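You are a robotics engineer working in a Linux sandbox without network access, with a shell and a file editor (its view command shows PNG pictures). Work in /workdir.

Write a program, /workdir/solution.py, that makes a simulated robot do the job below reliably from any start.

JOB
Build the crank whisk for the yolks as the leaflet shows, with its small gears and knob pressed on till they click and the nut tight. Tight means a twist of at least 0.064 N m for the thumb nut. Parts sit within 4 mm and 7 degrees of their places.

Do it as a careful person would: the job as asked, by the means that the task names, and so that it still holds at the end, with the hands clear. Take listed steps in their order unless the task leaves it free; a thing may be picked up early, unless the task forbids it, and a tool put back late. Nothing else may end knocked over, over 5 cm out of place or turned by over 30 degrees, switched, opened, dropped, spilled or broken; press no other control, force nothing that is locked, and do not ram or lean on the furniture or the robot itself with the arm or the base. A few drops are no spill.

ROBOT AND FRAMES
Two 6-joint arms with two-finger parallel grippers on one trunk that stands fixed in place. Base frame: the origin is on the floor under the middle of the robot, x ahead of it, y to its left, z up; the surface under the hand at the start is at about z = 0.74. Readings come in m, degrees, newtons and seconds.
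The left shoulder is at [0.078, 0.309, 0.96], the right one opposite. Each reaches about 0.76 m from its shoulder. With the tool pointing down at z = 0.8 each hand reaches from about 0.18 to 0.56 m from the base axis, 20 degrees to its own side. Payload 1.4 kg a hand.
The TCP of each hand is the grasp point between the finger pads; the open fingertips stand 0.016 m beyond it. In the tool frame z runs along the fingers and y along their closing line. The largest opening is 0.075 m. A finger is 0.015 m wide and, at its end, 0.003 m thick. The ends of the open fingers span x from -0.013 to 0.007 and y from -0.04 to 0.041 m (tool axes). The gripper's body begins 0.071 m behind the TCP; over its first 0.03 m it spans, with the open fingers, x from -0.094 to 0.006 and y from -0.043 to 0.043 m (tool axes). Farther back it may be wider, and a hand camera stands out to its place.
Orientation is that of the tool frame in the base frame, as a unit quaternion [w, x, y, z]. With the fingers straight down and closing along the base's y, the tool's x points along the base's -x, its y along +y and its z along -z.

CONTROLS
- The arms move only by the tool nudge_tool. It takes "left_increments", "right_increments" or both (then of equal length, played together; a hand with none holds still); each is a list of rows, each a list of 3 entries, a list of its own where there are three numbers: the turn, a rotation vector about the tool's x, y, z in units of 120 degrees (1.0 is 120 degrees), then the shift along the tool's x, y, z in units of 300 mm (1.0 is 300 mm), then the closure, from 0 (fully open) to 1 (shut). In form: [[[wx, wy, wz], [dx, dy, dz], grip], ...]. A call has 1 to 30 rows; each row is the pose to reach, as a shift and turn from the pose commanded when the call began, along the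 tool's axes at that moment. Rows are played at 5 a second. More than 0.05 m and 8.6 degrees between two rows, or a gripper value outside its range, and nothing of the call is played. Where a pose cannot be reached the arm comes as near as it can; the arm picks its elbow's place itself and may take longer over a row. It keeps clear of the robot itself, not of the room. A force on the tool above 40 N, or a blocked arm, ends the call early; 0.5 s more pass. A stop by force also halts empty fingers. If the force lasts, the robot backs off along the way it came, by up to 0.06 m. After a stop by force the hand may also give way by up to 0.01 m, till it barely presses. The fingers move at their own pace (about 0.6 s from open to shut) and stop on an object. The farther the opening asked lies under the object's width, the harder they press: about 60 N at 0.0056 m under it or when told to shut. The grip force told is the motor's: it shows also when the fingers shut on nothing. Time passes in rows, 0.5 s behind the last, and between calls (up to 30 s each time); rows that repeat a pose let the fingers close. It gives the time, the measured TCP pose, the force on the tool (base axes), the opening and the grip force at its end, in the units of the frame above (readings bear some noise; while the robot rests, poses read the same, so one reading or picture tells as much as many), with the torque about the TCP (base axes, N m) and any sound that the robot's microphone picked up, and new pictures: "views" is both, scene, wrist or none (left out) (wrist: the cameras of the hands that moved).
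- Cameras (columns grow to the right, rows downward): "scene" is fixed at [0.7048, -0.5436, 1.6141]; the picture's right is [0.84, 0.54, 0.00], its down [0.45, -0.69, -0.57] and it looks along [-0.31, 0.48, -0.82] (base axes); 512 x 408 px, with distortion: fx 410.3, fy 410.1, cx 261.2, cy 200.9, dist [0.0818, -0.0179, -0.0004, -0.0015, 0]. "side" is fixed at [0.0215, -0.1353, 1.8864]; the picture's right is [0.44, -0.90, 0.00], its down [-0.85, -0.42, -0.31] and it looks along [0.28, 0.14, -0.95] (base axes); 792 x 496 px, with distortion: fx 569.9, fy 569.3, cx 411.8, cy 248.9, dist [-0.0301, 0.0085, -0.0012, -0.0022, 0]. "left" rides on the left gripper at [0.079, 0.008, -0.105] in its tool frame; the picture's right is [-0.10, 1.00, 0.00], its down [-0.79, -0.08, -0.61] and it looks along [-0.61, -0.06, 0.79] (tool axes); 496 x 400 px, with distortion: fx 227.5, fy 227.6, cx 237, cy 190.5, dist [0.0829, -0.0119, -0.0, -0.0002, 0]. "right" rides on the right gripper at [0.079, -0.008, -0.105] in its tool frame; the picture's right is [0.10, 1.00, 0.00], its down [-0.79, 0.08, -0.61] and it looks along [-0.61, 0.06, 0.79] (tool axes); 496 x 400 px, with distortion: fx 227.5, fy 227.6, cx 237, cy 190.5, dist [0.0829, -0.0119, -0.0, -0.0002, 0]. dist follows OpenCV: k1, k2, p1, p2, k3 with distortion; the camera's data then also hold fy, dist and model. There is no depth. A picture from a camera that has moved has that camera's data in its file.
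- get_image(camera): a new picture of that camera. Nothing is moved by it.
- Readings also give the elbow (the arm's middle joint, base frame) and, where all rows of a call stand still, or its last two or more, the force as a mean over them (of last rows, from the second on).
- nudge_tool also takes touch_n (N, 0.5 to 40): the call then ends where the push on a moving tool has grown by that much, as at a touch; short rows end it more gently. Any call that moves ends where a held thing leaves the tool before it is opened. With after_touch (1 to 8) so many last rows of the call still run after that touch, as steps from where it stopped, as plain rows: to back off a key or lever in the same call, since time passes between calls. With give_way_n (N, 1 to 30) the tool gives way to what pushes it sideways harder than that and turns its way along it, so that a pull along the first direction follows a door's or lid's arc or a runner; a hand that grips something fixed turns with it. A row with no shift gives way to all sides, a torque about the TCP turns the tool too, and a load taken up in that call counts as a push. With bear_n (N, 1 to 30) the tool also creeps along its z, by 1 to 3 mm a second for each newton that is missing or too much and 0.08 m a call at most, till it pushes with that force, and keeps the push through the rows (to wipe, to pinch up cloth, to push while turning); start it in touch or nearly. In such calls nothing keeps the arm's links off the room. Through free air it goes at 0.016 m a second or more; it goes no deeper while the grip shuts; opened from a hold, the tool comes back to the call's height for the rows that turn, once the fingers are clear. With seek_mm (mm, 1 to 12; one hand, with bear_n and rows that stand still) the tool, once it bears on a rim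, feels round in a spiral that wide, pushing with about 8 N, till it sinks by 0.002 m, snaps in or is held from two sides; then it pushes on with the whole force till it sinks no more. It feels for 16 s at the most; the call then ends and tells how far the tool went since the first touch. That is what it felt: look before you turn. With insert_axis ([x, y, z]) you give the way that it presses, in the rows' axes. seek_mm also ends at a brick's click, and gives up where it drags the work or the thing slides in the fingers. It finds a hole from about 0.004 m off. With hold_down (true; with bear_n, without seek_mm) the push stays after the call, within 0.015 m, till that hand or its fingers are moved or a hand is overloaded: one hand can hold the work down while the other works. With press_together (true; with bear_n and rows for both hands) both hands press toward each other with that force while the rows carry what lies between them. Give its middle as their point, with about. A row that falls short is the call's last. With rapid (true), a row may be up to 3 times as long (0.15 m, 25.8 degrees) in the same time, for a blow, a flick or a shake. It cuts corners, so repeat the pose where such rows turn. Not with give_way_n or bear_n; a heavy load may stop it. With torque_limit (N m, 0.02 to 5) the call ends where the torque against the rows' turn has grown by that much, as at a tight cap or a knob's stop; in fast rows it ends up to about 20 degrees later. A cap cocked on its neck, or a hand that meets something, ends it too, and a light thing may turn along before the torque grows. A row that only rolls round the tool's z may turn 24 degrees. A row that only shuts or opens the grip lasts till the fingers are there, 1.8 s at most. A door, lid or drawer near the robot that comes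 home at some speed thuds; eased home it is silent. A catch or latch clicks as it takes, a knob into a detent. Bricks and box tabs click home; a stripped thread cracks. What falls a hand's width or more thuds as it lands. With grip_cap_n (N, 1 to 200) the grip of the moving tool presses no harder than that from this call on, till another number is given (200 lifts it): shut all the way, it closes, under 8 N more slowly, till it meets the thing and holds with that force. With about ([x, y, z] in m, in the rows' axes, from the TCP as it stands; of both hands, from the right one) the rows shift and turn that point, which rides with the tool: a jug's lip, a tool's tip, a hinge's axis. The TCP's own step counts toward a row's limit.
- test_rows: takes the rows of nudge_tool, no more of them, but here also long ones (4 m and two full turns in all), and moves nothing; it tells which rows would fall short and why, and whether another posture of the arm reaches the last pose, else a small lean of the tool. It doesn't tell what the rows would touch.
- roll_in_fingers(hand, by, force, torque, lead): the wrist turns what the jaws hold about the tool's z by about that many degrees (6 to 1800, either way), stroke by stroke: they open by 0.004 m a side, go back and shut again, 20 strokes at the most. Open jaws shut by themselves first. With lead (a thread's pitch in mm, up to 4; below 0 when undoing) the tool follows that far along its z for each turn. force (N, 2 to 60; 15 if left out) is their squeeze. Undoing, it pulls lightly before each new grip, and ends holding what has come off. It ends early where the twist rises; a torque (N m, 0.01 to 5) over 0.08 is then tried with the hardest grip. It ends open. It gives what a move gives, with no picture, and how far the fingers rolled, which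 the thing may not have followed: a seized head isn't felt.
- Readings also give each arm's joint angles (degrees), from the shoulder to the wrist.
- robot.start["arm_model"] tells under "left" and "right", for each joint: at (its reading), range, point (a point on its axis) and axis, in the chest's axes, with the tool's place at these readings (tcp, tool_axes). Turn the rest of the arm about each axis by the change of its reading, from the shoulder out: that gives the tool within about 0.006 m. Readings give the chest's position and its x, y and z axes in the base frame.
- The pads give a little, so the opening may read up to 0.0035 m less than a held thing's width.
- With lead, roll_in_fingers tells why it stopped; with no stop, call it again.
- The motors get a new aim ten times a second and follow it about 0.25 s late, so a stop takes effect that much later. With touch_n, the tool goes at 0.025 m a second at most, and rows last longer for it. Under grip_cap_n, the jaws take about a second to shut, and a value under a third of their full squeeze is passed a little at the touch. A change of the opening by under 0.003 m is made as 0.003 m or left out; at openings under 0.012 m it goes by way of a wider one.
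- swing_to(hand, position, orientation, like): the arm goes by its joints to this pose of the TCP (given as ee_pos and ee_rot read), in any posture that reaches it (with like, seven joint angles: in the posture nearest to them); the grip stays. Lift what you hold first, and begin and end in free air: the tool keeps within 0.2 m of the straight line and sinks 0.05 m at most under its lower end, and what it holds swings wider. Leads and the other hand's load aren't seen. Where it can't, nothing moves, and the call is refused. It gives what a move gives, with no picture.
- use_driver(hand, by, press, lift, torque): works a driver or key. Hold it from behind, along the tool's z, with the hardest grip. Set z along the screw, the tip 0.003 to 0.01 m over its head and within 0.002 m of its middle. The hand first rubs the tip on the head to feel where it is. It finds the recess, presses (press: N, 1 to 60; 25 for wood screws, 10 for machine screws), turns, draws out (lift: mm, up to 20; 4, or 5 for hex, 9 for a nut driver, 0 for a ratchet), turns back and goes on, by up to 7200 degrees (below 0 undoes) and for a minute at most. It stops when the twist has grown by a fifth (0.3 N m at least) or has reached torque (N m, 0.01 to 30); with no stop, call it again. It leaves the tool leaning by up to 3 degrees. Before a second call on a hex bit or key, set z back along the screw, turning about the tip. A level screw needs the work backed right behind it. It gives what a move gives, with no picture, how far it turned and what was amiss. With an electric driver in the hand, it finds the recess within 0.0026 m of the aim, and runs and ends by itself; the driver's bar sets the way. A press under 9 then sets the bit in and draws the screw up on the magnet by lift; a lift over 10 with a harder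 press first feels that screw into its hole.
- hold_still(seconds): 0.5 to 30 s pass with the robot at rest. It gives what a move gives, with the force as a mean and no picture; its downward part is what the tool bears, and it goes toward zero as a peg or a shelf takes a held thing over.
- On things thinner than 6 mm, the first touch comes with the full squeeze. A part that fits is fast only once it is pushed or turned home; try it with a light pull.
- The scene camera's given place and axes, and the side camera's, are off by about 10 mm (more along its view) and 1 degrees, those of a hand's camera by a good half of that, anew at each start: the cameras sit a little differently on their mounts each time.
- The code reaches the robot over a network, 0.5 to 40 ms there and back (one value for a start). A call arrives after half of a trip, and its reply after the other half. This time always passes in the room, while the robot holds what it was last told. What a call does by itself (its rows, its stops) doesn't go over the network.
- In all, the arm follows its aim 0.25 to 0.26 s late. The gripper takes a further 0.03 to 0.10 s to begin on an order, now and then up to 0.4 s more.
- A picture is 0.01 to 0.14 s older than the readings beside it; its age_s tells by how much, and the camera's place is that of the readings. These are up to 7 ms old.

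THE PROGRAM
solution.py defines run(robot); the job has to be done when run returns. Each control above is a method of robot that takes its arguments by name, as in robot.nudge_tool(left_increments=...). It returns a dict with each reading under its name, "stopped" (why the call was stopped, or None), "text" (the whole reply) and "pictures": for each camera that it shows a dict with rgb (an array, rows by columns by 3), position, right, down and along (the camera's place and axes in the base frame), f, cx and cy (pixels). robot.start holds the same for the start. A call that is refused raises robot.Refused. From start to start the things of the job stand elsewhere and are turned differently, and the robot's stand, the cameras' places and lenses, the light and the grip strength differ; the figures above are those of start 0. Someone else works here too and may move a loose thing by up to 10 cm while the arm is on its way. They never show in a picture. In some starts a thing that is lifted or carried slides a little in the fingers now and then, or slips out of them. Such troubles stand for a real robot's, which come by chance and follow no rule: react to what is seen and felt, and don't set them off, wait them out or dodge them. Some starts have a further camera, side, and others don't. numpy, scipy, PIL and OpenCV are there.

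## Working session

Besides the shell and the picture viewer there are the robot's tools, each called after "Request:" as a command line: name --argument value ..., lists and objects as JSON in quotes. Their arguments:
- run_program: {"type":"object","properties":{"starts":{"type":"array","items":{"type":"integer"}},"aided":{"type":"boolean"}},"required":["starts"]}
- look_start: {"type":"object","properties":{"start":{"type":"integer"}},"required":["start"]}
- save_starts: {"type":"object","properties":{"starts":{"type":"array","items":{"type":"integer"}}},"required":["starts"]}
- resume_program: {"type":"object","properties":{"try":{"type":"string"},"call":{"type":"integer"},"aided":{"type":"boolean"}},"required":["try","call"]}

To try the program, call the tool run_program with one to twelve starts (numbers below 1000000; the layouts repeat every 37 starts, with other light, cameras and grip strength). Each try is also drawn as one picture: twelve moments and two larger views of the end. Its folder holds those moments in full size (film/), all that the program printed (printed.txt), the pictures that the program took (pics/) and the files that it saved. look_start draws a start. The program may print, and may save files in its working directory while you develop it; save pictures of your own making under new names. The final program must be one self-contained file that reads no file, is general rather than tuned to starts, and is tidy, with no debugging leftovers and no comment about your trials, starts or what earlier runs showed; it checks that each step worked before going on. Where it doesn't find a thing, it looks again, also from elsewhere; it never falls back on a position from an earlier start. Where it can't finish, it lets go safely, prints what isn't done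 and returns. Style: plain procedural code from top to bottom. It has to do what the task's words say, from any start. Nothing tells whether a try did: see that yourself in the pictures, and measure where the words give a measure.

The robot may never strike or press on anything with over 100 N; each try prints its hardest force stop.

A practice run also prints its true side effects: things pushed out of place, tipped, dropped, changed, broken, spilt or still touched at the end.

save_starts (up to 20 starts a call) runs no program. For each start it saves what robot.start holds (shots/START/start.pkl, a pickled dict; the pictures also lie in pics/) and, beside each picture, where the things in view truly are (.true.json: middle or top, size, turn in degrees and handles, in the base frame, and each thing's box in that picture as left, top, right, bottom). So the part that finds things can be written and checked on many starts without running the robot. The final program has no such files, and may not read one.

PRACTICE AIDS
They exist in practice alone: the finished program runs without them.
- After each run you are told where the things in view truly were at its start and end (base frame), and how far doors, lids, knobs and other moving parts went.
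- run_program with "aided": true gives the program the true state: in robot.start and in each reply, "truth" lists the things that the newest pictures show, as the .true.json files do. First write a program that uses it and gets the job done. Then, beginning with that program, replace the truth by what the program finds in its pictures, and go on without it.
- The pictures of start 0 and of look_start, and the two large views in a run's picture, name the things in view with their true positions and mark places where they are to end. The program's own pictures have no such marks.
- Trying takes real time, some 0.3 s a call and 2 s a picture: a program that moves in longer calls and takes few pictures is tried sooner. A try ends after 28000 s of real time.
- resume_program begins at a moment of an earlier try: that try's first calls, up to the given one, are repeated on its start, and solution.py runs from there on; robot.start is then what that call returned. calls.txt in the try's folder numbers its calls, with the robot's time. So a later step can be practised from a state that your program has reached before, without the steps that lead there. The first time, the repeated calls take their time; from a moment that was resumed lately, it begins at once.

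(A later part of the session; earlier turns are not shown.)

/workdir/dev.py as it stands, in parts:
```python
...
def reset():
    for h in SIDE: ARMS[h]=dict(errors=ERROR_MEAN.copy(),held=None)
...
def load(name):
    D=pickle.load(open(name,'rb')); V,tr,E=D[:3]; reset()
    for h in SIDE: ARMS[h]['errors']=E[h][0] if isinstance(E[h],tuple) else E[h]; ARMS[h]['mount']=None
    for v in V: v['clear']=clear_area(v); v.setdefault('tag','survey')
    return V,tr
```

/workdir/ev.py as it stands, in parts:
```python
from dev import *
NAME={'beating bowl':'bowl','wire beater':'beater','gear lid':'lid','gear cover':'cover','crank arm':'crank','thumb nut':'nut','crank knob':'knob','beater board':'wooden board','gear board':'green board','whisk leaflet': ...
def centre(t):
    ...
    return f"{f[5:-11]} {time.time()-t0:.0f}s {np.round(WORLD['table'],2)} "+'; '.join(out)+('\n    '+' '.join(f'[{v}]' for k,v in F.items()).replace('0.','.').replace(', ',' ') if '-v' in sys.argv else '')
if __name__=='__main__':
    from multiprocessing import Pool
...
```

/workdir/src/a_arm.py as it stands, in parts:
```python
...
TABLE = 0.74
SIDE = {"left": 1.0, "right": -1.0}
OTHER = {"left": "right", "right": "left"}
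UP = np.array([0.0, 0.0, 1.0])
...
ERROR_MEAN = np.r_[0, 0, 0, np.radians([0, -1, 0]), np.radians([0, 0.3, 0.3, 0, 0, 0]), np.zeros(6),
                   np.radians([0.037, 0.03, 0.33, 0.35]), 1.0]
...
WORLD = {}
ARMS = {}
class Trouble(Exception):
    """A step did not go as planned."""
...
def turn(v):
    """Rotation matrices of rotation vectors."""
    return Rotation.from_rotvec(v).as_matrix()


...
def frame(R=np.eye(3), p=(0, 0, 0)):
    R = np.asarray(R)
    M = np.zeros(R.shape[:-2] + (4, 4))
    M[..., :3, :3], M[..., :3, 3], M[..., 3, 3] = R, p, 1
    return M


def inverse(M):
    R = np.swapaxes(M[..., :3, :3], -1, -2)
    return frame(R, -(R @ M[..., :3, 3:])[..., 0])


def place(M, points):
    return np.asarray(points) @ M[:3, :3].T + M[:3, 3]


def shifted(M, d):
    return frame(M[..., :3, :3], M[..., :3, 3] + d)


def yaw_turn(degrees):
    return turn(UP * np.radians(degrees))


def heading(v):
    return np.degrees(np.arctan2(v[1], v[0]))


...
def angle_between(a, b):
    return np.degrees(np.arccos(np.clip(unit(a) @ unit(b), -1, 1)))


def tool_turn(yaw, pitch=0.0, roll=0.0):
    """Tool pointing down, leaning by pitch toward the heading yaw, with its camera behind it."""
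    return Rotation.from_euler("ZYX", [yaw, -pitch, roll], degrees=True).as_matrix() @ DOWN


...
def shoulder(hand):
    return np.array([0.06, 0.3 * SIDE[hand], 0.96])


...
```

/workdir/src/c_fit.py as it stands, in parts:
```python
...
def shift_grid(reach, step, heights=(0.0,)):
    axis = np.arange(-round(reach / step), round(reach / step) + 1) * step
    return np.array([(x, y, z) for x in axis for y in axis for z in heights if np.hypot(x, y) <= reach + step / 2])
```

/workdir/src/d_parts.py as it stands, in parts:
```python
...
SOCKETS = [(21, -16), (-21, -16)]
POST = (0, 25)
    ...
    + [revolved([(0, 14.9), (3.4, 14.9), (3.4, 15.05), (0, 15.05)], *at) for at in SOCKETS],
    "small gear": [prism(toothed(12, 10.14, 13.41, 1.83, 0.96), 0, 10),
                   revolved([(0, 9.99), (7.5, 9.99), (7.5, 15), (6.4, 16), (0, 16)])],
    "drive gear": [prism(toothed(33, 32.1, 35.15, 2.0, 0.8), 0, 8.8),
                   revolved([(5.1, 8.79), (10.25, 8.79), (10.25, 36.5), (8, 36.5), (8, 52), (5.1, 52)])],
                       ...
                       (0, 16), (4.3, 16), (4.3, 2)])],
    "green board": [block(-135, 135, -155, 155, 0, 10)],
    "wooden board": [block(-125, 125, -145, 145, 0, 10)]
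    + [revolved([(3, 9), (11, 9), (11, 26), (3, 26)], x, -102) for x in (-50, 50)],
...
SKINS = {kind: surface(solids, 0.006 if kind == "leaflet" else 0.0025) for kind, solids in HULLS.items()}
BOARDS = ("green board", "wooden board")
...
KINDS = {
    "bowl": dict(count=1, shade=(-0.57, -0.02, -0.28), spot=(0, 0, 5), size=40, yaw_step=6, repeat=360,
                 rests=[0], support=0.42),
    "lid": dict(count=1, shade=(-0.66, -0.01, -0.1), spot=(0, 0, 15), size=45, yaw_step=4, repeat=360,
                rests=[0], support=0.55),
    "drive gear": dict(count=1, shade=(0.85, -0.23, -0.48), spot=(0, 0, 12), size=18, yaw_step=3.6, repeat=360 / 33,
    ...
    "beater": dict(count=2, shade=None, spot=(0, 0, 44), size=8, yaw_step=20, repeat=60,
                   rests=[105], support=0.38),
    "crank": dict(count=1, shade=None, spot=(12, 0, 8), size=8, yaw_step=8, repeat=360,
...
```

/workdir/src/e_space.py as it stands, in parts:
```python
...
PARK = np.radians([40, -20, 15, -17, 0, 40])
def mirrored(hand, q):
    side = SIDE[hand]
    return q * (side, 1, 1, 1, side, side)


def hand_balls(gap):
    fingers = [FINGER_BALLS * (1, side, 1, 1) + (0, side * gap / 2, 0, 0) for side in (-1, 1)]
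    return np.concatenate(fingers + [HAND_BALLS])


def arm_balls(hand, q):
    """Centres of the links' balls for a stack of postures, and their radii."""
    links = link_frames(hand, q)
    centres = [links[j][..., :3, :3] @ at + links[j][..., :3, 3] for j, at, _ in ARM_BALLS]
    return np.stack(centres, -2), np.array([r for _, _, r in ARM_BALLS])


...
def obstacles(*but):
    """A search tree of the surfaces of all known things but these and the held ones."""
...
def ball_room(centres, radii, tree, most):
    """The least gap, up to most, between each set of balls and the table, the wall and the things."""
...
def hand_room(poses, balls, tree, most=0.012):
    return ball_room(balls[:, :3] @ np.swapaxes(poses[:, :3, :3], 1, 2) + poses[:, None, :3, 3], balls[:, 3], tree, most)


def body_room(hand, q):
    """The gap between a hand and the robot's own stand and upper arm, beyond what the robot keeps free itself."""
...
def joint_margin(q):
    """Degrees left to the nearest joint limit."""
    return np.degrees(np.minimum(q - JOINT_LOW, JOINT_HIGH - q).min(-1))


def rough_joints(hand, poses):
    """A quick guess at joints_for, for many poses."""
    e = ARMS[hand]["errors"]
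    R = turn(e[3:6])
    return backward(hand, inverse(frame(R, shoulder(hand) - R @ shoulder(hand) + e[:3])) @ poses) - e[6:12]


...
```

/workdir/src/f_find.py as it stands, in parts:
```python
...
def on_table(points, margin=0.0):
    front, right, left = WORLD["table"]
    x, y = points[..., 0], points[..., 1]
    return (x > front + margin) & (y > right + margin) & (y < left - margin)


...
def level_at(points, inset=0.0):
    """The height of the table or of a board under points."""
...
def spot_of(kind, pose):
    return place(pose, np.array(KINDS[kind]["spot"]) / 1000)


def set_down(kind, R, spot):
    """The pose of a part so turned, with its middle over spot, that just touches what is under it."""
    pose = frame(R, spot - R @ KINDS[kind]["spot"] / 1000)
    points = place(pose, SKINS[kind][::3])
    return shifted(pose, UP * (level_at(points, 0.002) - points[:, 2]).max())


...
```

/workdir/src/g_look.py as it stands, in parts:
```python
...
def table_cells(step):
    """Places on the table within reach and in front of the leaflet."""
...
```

```bash
cd /workdir; sed -i 's/rests=\[105\], support=0.38/rests=[105], support=0.4/' src/d_parts.py; cat > src/h_grip.py <<'E'


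# How each part is gripped and fitted, in mm and degrees. width: between the pads; stretches: heights where the
# pads may touch; lean: how far the fingers may point off its axis; round: whether its turn is of no matter;
# tip: how far it may lean when let go and still come to rest as meant; rise: from how high over its seat it is
# lowered; entry: the height where it begins to fit closely.
HANDLING = {
    "bowl": dict(width=2.6, stretches=[(72, 89)], lean=36, round=False, tip=0, rise=40, entry=0),
    "beater": dict(width=5.3, stretches=[(72, 97), (2, 18)], lean=126, round=True, tip=0, rise=92, entry=19),
    "lid": dict(width=9.6, stretches=[(30, 68)], lean=72, round=False, tip=0, rise=45, entry=25),
    "small gear": dict(width=23, stretches=[(0.5, 10)], lean=114, round=True, tip=40, rise=30, entry=10),
    "drive gear": dict(width=20.5, stretches=[(11, 36)], lean=96, round=True, tip=36, rise=80, entry=64),
    "cover": dict(width=34, stretches=[(22, 35)], lean=72, round=False, tip=0, rise=76, entry=18),
    "crank": dict(width=30, stretches=[(0.5, 15.5)], lean=72, round=False, tip=0, rise=42, entry=16),
    "nut": dict(width=24.6, stretches=[(3, 14.9)], lean=102, round=True, tip=40, rise=30, entry=12),
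    "knob": dict(width=24.6, stretches=[(21, 33)], lean=114, round=True, tip=0, rise=36, entry=17),
}
SPARE = 0.012
HOVER = 0.045


def grasp_table(kind):
    """Tool poses in a part's frame, by way of holding and by turn round the part, with their costs."""
    spec = HANDLING[kind]
    if "grasps" in spec:
        return spec["grasps"]
    poses, costs = [], []
    for low, high in spec["stretches"]:
        line = np.arange(low, high, 0.5)[:, None] * UP / 1000
        for lean in range(-spec["lean"], spec["lean"] + 1, 6):
            R = tool_turn(0, lean)
            for station in np.linspace(low + 1, high - 1, 4):
                for depth in (3, 6, 10):
                    M = frame(R, (station * UP - R @ (-depth / 6, 0, 15.3 - depth)) / 1000)
                    x, _, z = 1000 * place(inverse(M), line).T
                    contact = 0.5 * ((z < 14.5) & (z > -10) & (x < 5.3) & (x > np.maximum(0.94 * z - 17.8, -12))).sum()
                    if contact >= 4:
                        poses.append(M)
                        costs.append(8 / min(contact, 14) + (lean / 60) ** 2 + 3 / depth * abs(R[0, 2]))
    if kind == "bowl":
        poses = frame(turn([-0.142, 0, 0]), (0, 0.0558, 0)) @ poses
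    axis = np.r_[POST if kind in ("lid", "cover") else (0, 0), 0] / 1000
    poses = frame(turn(np.radians(np.arange(0, 360, 10))[:, None] * UP), axis) @ np.array(poses)[:, None]
    balls = hand_balls(spec["width"] / 1000 + SPARE)
    tried = poses[:, :1] if spec["round"] or kind == "bowl" else poses
    centres = balls[:, :3] @ np.swapaxes(tried[..., :3, :3], -1, -2) + tried[..., None, :3, 3]
    room = 1000 * (cKDTree(SKINS[kind]).query(centres, distance_upper_bound=0.04)[0] - balls[:, 3]).min(-1)
    costs = np.array(costs)[:, None] + np.where(room > 1, 1.5 / np.clip(room, 1, 5), np.inf) + np.zeros(36)
    usable = np.isfinite(costs).any(1)
    spec["grasps"] = poses[usable], costs[usable]
    return spec["grasps"]


def levelled(kind, pose):
    """A round part's pose, spun about its axis so that its y lies level."""
    if not HANDLING[kind]["round"] or abs(pose[2, 2]) > 0.999:
        return pose
    return pose @ frame(yaw_turn(heading(pose[2, :2])))


def pose_costs(hand, poses, gap, rise, tree):
    """What it costs to lower the tool by rise into each of some poses: the less room and reach to spare, the more."""
    costs = np.full(len(poses), np.inf)
    low, high = rough_joints(hand, poses), rough_joints(hand, shifted(poses, UP * rise))
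    margin = np.minimum(joint_margin(low), joint_margin(high) + 1)
    good = np.flatnonzero(margin > 2.5)
    good = good[np.minimum(body_room(hand, low[good]), body_room(hand, high[good])) > 0]
    good = good[ball_room(*arm_balls(hand, low[good]), tree, 0.01) > 0.005]
    room, balls = np.full(len(poses), 0.008), hand_balls(gap)
    for height in (0, 0.008, 0.02, 0.04):
        room[good] = np.minimum(room[good], hand_room(shifted(poses[good], UP * height), balls, tree, 0.008))
        good = good[room[good] > 0.0004]
    costs[good] = 6 / (margin[good] - 1.5) + 2.5 / (1000 * room[good] + 0.6)
    return costs


def grasp_costs(hand, thing, pose, rise, partner=None):
    """The cost of each grasp of a thing at some pose; partner's costs tell which ways of holding are of use."""
    kind = thing["kind"]
    grasps, own = grasp_table(kind)
    poses, costs = levelled(kind, pose) @ grasps, np.full(own.shape, np.inf)
    wanted = np.isfinite(own) & (poses[..., 2, 2] < 0.05) & (np.abs(poses[..., 2, 1]) < 0.55)
    if partner is not None:
        wanted &= np.isfinite(partner.min(1, keepdims=True) if HANDLING[kind]["round"] else partner)
    if wanted.any():
        costs[wanted] = pose_costs(hand, poses[wanted], HANDLING[kind]["width"] / 1000 + SPARE, rise, obstacles(thing))
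        costs[wanted] += 4 * poses[wanted][:, 2, 1] ** 2
    return costs


def cheapest(kind, taking, leaving):
    """The cost and the index of the best grasp for taking a part at one place and leaving it at another."""
    total = grasp_table(kind)[1] + taking + (leaving.min(1, keepdims=True) if HANDLING[kind]["round"] else leaving)
    return total.min(), np.unravel_index(total.argmin(), total.shape)


def clutter(*but):
    """A search tree, in plan, of all that stands on the table and the boards."""
    points = obstacles(*but).data
    return cKDTree(points[points[:, 2] > level_at(points, -0.001) + 0.003, :2])


def reach_of(hand, points):
    return np.linalg.norm((points - shoulder(hand))[..., :2], axis=-1)


def even_cells(radius, step=0.015):
    """Places on the table or on a board with level ground all round them."""
    cells = table_cells(step)
    cells = cells[on_table(cells, radius + 0.025)]
    levels = level_at(cells[:, None] + shift_grid(radius, radius / 4))
    cells[:, 2] = levels[:, 0]
    return cells[np.ptp(levels, axis=1) == 0]


def resting_places(hand, thing):
    """A few handy, free places for a thing: its pose at rest there, and poses in which it may be let go."""
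    kind, spec, random = thing["kind"], HANDLING[thing["kind"]], WORLD["random"]
    radius = 0.068 if kind in ("lid", "cover") else 0.055 if kind in ("beater", "crank", "drive gear") else 0.035
    cells, tree = even_cells(radius), clutter(thing)
    room = tree.query(cells[:, :2])[0] - radius
    cost = (np.maximum(reach_of(hand, cells) - 0.4, 0) + 0.4 * np.maximum(reach_of(OTHER[hand], cells) - 0.45, 0)
            + 2 * np.maximum(0.32 - cells[:, 0], 0) + 2 * np.maximum(0.07 - room, 0) + 0.02 * random.random(len(cells)))
    cost[room < 0.005] = np.inf
    upright = KINDS[kind]["rests"][0] == 0
    toppled = upright and thing["pose"][2, 2] < 0.6
    for _ in range(3):
        if not np.isfinite(cost).any():
            return
        spot = cells[cost.argmin()]
        cost[np.linalg.norm(cells - spot, axis=1) < 0.07] = np.inf
        yaws = np.arange(0, 360, 72) + 72 * random.random()
        tilts = [t for t in KINDS[kind]["rests"] if 0 < t < 170 and (toppled or not upright)] + [0] * upright
        for tilt in tilts:
            for yaw in yaws[:1] if spec["round"] and not tilt else yaws:
                rest = set_down(kind, yaw_turn(yaw) @ turn([0, np.radians(tilt), 0]), spot)
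                releases = [(0, rest)]
                if toppled and not tilt:
                    releases += [(2 * share, set_down(kind, yaw_turn(y) @ turn([0, np.radians(share * spec["tip"]), 0]), spot))
                                 for y in yaws for share in (0.5, 1)]
                if tree.query(place(rest, SKINS[kind][::5])[:, :2])[0].min() > 0.012:
                    yield rest, releases


def plan_grasp(thing, seat):
    """Choose a hand and a grasp to bring a thing to its seat, or first to a handier place, which is then given too."""
    kind, random = thing["kind"], WORLD["random"]
    grasps, rise = grasp_table(kind)[0], HANDLING[kind]["rise"] / 1000
    takes = {hand: grasp_costs(hand, thing, thing["pose"], HOVER) for hand in SIDE}
    seats = {hand: grasp_costs(hand, thing, seat, rise) for hand in SIDE}
    for hand in SIDE:
        takes[hand] += 0.5 * thing.get("failures", 0) * (random.random((len(grasps), 1)) + random.random(36))
        if kind == "nut":
            seats[hand][grasps[:, 0, 2, 2] > -0.999] = np.inf
    options = [cheapest(kind, takes[hand], seats[hand]) + (hand, None) for hand in SIDE]
    direct = min(option[0] for option in options)
    hand = min(SIDE, key=lambda h: (takes[h] + grasp_table(kind)[1]).min())
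    for rest, releases in resting_places(hand, thing) if direct > 7 + thing.get("failures", 0) else ():
        later = min(cheapest(kind, grasp_costs(h, thing, rest, HOVER, seats[h]), seats[h])[0] for h in SIDE)
        for extra, release in releases:
            cost, index = cheapest(kind, takes[hand], grasp_costs(hand, thing, release, HOVER, takes[hand]))
            options.append((0.4 * cost + extra + min(later, 25) + 1 + 2 * thing.get("shifts", 0), index, hand, release))
    cost, index, hand, release = min(options, key=lambda option: option[0])
    if np.isinf(cost):
        raise Trouble(f"no way to take the {kind}")
    grasp = inverse(thing["pose"]) @ levelled(kind, thing["pose"]) @ grasps[index]
    note("plan", kind, hand, "direct", direct, "cost", cost, "lean", round(np.degrees(np.arctan2(grasps[index[0], 0, 0, 2], -grasps[index[0], 0, 2, 2]))), "take", takes[hand][index], "own", grasp_table(kind)[1][index], "stage" if release is not None else "")  #dev
    return hand, grasp, release


def whisk_place(bowl):
    """Where the bowl should stand for both hands to work on it freely."""
    cells, tree = even_cells(0.064), clutter(bowl)
    cells = cells[tree.query(cells[:, :2])[0] > 0.082]
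    poses = np.array([bowl["pose"]] + [frame(yaw_turn(yaw), cell) for cell in cells for yaw in range(0, 360, 30)])
    posts = (poses @ np.r_[np.array(POST) / 1000, 0, 1])[:, :3]
    handles = (poses @ (-0.115, 0, 0, 1))[:, :3]
    left, right = reach_of("left", posts), reach_of("right", posts)
    cost = (6 * np.maximum(np.minimum(left, right) - 0.41, 0) + 1.5 * np.maximum(right - 0.45, 0)
            + np.maximum(left - 0.47, 0) + 3 * np.maximum(0.33 - poses[:, 0, 3], 0)
            + 3 * np.maximum(0.12 - tree.query(poses[:, :2, 3])[0], 0) + np.maximum(0.07 - tree.query(handles[:, :2])[0], 0)
            + 0.15 * np.linalg.norm(poses[:, :3, 3] - bowl["pose"][:3, 3], axis=1) + 0.05 * (np.arange(len(poses)) > 0))
    return poses[np.argsort(cost)]


def plan_bowl(bowl):
    """The hand, the grasp and the new pose for moving the bowl, or None if it may stay."""
    takes = {hand: grasp_costs(hand, bowl, bowl["pose"], HOVER) for hand in SIDE}
    for pose in whisk_place(bowl)[:25]:
        if np.array_equal(pose, bowl["pose"]):
            return None
        cost, index, hand = min(cheapest("bowl", takes[h], grasp_costs(h, bowl, pose, HOVER, takes[h])) + (h,) for h in SIDE)
        if cost < 6:
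            return hand, grasp_table("bowl")[0][index], pose
    return None
E
cat > pl.py <<'E'
# offline planner check on all layouts, from the true poses
from dev import *
import json
from multiprocessing import Pool
NAME={'beating bowl':'bowl','wire beater':'beater','gear lid':'lid','gear cover':'cover','crank arm':'crank','thumb nut':'nut','crank knob':'knob','beater board':'wooden board','gear board':'green board','whisk leaflet':'leaflet'}
def truth(s):
    tr=[]
    for f in glob.glob(f'shots/{s}/pics/*.true.json'):
        d=json.load(open(f))
        for t in d.get('things',d):
            if not any(u['name']==t['name'] and np.linalg.norm(np.subtract(u['centre'],t['centre']))<.005 for u in tr): tr.append(t)
    return tr
def world(s):
    tr=truth(s); reset(); T=WORLD['things']=[]; b=np.array([t for t in tr if t['name']=='beating bowl'][0]['centre']); WORLD['table']=(b[0]-.19,b[1]-.61,b[1]+.61)
    for h in SIDE: ARMS[h].update(q=mirrored(h,PARK),gap=.075,errors=ERROR_MEAN*np.r_[np.zeros(18),np.ones(5)])
    rng=np.random.default_rng(s)
    for t in sorted(tr,key=lambda t:'board' not in t['name']):
        k=NAME.get(t['name'],t['name'])
        if k=='leaflet': continue
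        if k in BOARDS: T.append(dict(kind=k,pose=frame(yaw_turn(t['yaw']),np.r_[t['centre'][:2],TABLE]))); continue
        R=yaw_turn(t['yaw'])@turn([0,np.radians(t['tilt']),0]); S=SKINS[k]; M=frame(R,t['centre']-R@((S.min(0)+S.max(0))/2))
        if t['tilt']: M=set_down(k,R,spot_of(k,M))
        T.append(dict(kind=k,pose=M))
    T.append(dict(kind='leaflet',pose=frame(yaw_turn(-90)@turn([np.radians(72),0,0]),[b[0]+.29,b[1],TABLE])))
    return T
L=[]
def note(*a): L.append(a)
import dev; dev.note=note
def one(s):
    t0=time.time(); T=world(s); out=[]; bowl=[t for t in T if t['kind']=='bowl'][0]; p=plan_bowl(bowl); old=bowl['pose']
    if p: bowl['pose']=p[2]
    out.append(f"bowl {old[:2,3]}->{bowl['pose'][:2,3] if p else ''}"); B=bowl['pose']; mm=lambda *v:frame(p=np.array(v)/1000); lid=B@mm(0,0,79); cr=lid@mm(*POST,51.5)@frame(yaw_turn(-63))
    for k,seat in [('beater',B@mm(*S,6)) for S in SOCKETS]+[('lid',lid)]+[('small gear',lid@mm(*S,15)) for S in SOCKETS]+[('drive gear',lid@mm(*POST,15)),('cover',lid@mm(0,0,15)),('crank',cr),('nut',lid@mm(*POST,67.3)),('knob',cr@mm(58.1,0,3.3))]:
        c=[t for t in T if t['kind']==k and not t.get('built')]
        if not c: continue
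        t=c[0]; o=k[:2]
        for n in range(4):
            try: h,g,rel=plan_grasp(t,seat)
            except Trouble as e: o+=f' FAIL{t["pose"][:2,3]}'; break
            a=L[-1]; o+=f" {h[0]}{a[8]}"+(f"/{a[6]:.0f}" if rel is None else '>')
            if rel is None: break
            t['shifts']=t.get('shifts',0)+1; tilt=angle_between(rel[:3,2],UP); t['pose']=rel if tilt>45 or tilt<1 else set_down(k,np.eye(3),spot_of(k,rel))
        t['pose']=seat; t['built']=True; out.append(o)
    return f"{s} {time.time()-t0:.0f}s "+' | '.join(out)
if __name__=='__main__':
    with Pool(2) as P:
        for r in P.imap(one,[int(a) for a in sys.argv[1:]]): print(r,flush=True)
E
export OMP_NUM_THREADS=1 OPENBLAS_NUM_THREADS=1; timeout 550 python3 pl.py 0 1 2 3
```

```text
0 41s bowl [0.36 0.05]->[0.33 0.09] | be l72/6 | be l108> l72/5 | li l12/2 | sm r-6/4 | sm l-6/4 | dr r24/2 | co r18/3 | cr l-6/3 | nu r18> l0/4 | kn r-42/4
1 30s bowl [0.45 0.18]->[0.45 0.18] | be l114> r72/4 | be l72/5 | li l18/2 | sm l0/4 | sm l-6/4 | dr r42/2 | co l18/3 | cr l30/3 | nu l0/5 | kn l-36/3
2 31s bowl [0.38 0.25]->[ 0.39 -0.07] | be l90> l72/4 | be l78/5 | li l24> l24/2 | sm r12/5 | sm FAIL[ 0.33 -0.22] | dr r18/2 | co l18> l24/3 | cr l24/3 | nu r-24> r0/3 | kn r48/4
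3 27s bowl [0.55 0.13]->[0.45 0.21] | be l78/5 | be l72/4 | li l48/3 | sm l-12/5 | sm l-6/4 | dr r42/3 | co r48/3 | cr l48/4 | nu r0> l0/3 | kn r114> l-30/3
```

```bash
cd /workdir; export OMP_NUM_THREADS=1 OPENBLAS_NUM_THREADS=1; timeout 570 python3 pl.py $(seq 4 36) | tee tmp/pl.txt | cut -c1-230
```

```text
4 33s bowl [0.44 0.1 ]->[0.38 0.03] | be l-60> l78/7 | be l78/7 | li l18/2 | sm r-6/4 | sm r0/4 | dr r24/2 | co r18/3 | cr l-18/3 | nu r0/5 | kn l84/6
5 36s bowl [0.48 0.04]->[0.39 0.03] | be l-96> l78/7 | be r-54> r66/4 | li l18/2 | sm r12/5 | sm l0/4 | dr r24/2 | co r24/3 | cr r18/2 | nu r0/6 | kn r-54/4
6 30s bowl [0.51 0.21]->[0.42 0.16] | be l-60> l72/5 | be l72/5 | li l60> l18/2 | sm l48/6 | sm l0/4 | dr r36/2 | co l36/3 | cr l48/3 | nu r18> l0/4 | kn r48/5
7 26s bowl [ 0.48 -0.01]->[0.39 0.12] | be l-54> l72/5 | be l-90> r72/4 | li l24/2 | sm r48/6 | sm r84/8 | dr r30/2 | co r54/4 | cr r30/3 | nu r0> l0/3 | kn r-60/4
8 20s bowl [0.5  0.14]->[ 0.4  -0.15] | be l78/7 | be l72/5 | li l30/2 | sm r-30/5 | sm r0/4 | dr r12/2 | co r48/3 | cr r12/3 | nu l36> r0/3 | kn r-36/3
9 29s bowl [0.38 0.15]->[0.33 0.12] | be l90> l78/9 | be l96> l78/6 | li l18/2 | sm l-24/5 | sm l-12/5 | dr r24/2 | co r24/3 | cr l0/3 | nu r0> l0/3 | kn r-54/4
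10 23s bowl [0.42 0.22]->[0.4  0.12] | be l-90> l72/6 | be r-84> r66/4 | li l18/2 | sm l-6/4 | sm l0/4 | dr r30/2 | co r30/3 | cr l18/3 | nu l0/4 | kn r66/4
11 19s bowl [0.44 0.11]->[0.43 0.09] | be l60/3 | be l90> l72/5 | li l24/2 | sm l0/4 | sm r-30/5 | dr r30/2 | co r30/3 | cr l-12/3 | nu l0/8 | kn l-30/3
12 28s bowl [0.55 0.14]->[0.45 0.12] | be l-60> r72/4 | be l72/5 | li l36/2 | sm l48/6 | sm l-6/4 | dr r42/2 | co r60/4 | cr r48/4 | nu r0> r0> r0> r0> | kn r102> l48/3
13 24s bowl [0.38 0.19]->[0.33 0.21] | be l72/5 | be l-60> l72/5 | li l24/2 | sm l0/4 | sm r48/6 | dr r30/2 | co l-36/3 | cr l12/3 | nu r0> l0/3 | kn r42/3
14 18s bowl [0.45 0.18]->[ 0.39 -0.28] | be l72/4 | be l-78> l72/5 | li l48/3 | sm r-24/5 | sm r0/4 | dr r24/2 | co r18/3 | cr r0/3 | nu r0/3 | kn r-42/3
15 19s bowl [0.51 0.22]->[0.48 0.22] | be l-54> r72/5 | be l72/4 | li l24/2 | sm r24> l0/4 | sm l0/4 | dr l30/2 | co l36/3 | cr r48/3 | nu r36> l0/3 | kn l-54/4
16 45s bowl [0.52 0.1 ]->[0.43 0.1 ] | be r-90> r66/4 | be l-54> l72/4 | li l24/2 | sm l0/4 | sm r-30/5 | dr r30/2 | co r48> r30/3 | cr r24> r30/3 | nu r0> l0/5 | kn l-60/6
17 24s bowl [0.36 0.16]->[0.33 0.15] | be l72/7 | be l72/6 | li l18/2 | sm l-6/4 | sm l0/4 | dr r24/2 | co l48/3 | cr l0/3 | nu r18> l0/3 | kn r48/3
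18 17s bowl [0.55 0.25]->[0.46 0.42] | be l-60> l72/5 | be l-66> l72/5 | li l48/3 | sm r48> l0/4 | sm l-30/4 | dr l42/3 | co r48> l48/3 | cr l12/3 | nu l0/3 | kn l84/5
19 34s bowl [0.52 0.11]->[0.43 0.1 ] | be l-60> l72/5 | be l102> l72/4 | li l30/3 | sm r-84> r84/7 | sm l0/4 | dr r30/2 | co r48> r30/3 | cr l18/2 | nu r0> r0> l0/3 | kn r114> r48/3
20 30s bowl [0.45 0.08]->[0.39 0.12] | be l90> l72/7 | be r-60> l72/4 | li l30/2 | sm l0/4 | sm l48/6 | dr r48/3 | co l24/3 | cr r30/3 | nu r0> l0/3 | kn l-54/4
21 29s bowl [0.43 0.15]->[0.4 0.1] | be r66/7 | be r-78> r72/4 | li l18/2 | sm l0/4 | sm l0/4 | dr r30/2 | co r24/3 | cr l12/2 | nu l0/4 | kn r48/3
22 35s bowl [0.53 0.1 ]->[0.43 0.14] | be l48/3 | be l114> l72/5 | li l30/3 | sm l0/4 | sm l48/6 | dr r30/2 | co r36> r36/3 | cr r30/3 | nu r0> r0> r0> r0> | kn r48/3
23 26s bowl [0.39 0.13]->[0.38 0.07] | be l-66> l78/6 | be l72/5 | li l18/2 | sm l0/4 | sm l0/4 | dr r24/2 | co r24/3 | cr l18/2 | nu l0/3 | kn r54/3
24 35s bowl [0.49 0.08]->[0.46 0.2 ] | be l-78> r72/4 | be l72/4 | li l42/3 | sm l0/4 | sm r48/6 | dr r42/3 | co r18> l36/3 | cr l48> l-12/3 | nu r0> l0/3 | kn r-36> l-30/3
25 24s bowl [0.49 0.11]->[0.39 0.04] | be l72/5 | be r-60> r72/4 | li l36/2 | sm r-12/5 | sm r60/6 | dr r24/2 | co r30/3 | cr l12/3 | nu r0> r0/8 | kn r-42/3
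26 29s bowl [0.53 0.17]->[0.43 0.15] | be l-60> r72/4 | be l-90> l72/4 | li l54/5 | sm r48/5 | sm l0/4 | dr r36/2 | co r36> r36/3 | cr r36/2 | nu r18> l0/3 | kn r48/3
27 27s bowl [0.5  0.23]->[0.43 0.09] | be l114> l72/5 | be l72/4 | li l42/3 | sm l0/4 | sm r-30/5 | dr r30/2 | co l48> l18/2 | cr r30/2 | nu l0/3 | kn r78/5
28 36s bowl [0.39 0.13]->[0.4 0.1] | be l114> r72/4 | be l114> r72/4 | li l18/2 | sm r-30/5 | sm r-30/5 | dr r30/2 | co r36/3 | cr l6/3 | nu r0> l0/3 | kn r78/5
29 25s bowl [0.53 0.21]->[0.48 0.22] | be l66/4 | be l72/4 | li l36/2 | sm l48/6 | sm l-30/5 | dr r48/3 | co l48/3 | cr l30/3 | nu r0> l0/3 | kn r114> l-30/3
30 18s bowl [0.52 0.16]->[0.48 0.22] | be l72/6 | be l72/6 | li l18/2 | sm l30/5 | sm l0/4 | dr r54/3 | co l30/3 | cr l12/3 | nu l0/3 | kn r66/5
31 29s bowl [0.48 0.16]->[0.39 0.18] | be l108> l72/6 | be r78/7 | li l18/2 | sm l0/4 | sm r48/5 | dr r36/2 | co r36> l12/3 | cr l30/2 | nu r0> l0/4 | kn r48/3
32 17s bowl [0.5  0.23]->[ 0.43 -0.06] | be l72/5 | be l72/4 | li l30/2 | sm l-18/5 | sm r-24/5 | dr r36/2 | co l48> l24/3 | cr r42/3 | nu r0/5 | kn l78/4
33 22s bowl [0.46 0.09]->[0.36 0.  ] | be r-90> r72/4 | be l78/5 | li l18/2 | sm l48/6 | sm r0/4 | dr r24/2 | co r24/3 | cr r30/3 | nu r0/4 | kn r-54/4
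34 27s bowl [0.46 0.21]->[0.38 0.1 ] | be l-78> l78/6 | be l72/5 | li l18/2 | sm l0/4 | sm l0/4 | dr r30/2 | co r36/3 | cr l30/3 | nu l0/3 | kn r114> l-36/3
35 27s bowl [0.41 0.07]->[0.34 0.04] | be l108> l78/8 | be l78/6 | li l6/2 | sm r0/4 | sm l0/4 | dr r18/2 | co r18/3 | cr l-12/3 | nu r0/4 | kn r48/3
36 22s bowl [0.42 0.2 ]->[ 0.4  -0.06] | be l90> l72/4 | be l-66> l72/5 | li l24/2 | sm l-30/5 | sm r0/4 | dr l24/2 | co r-24/3 | cr l24/3 | nu r0/4 | kn r48/4
```

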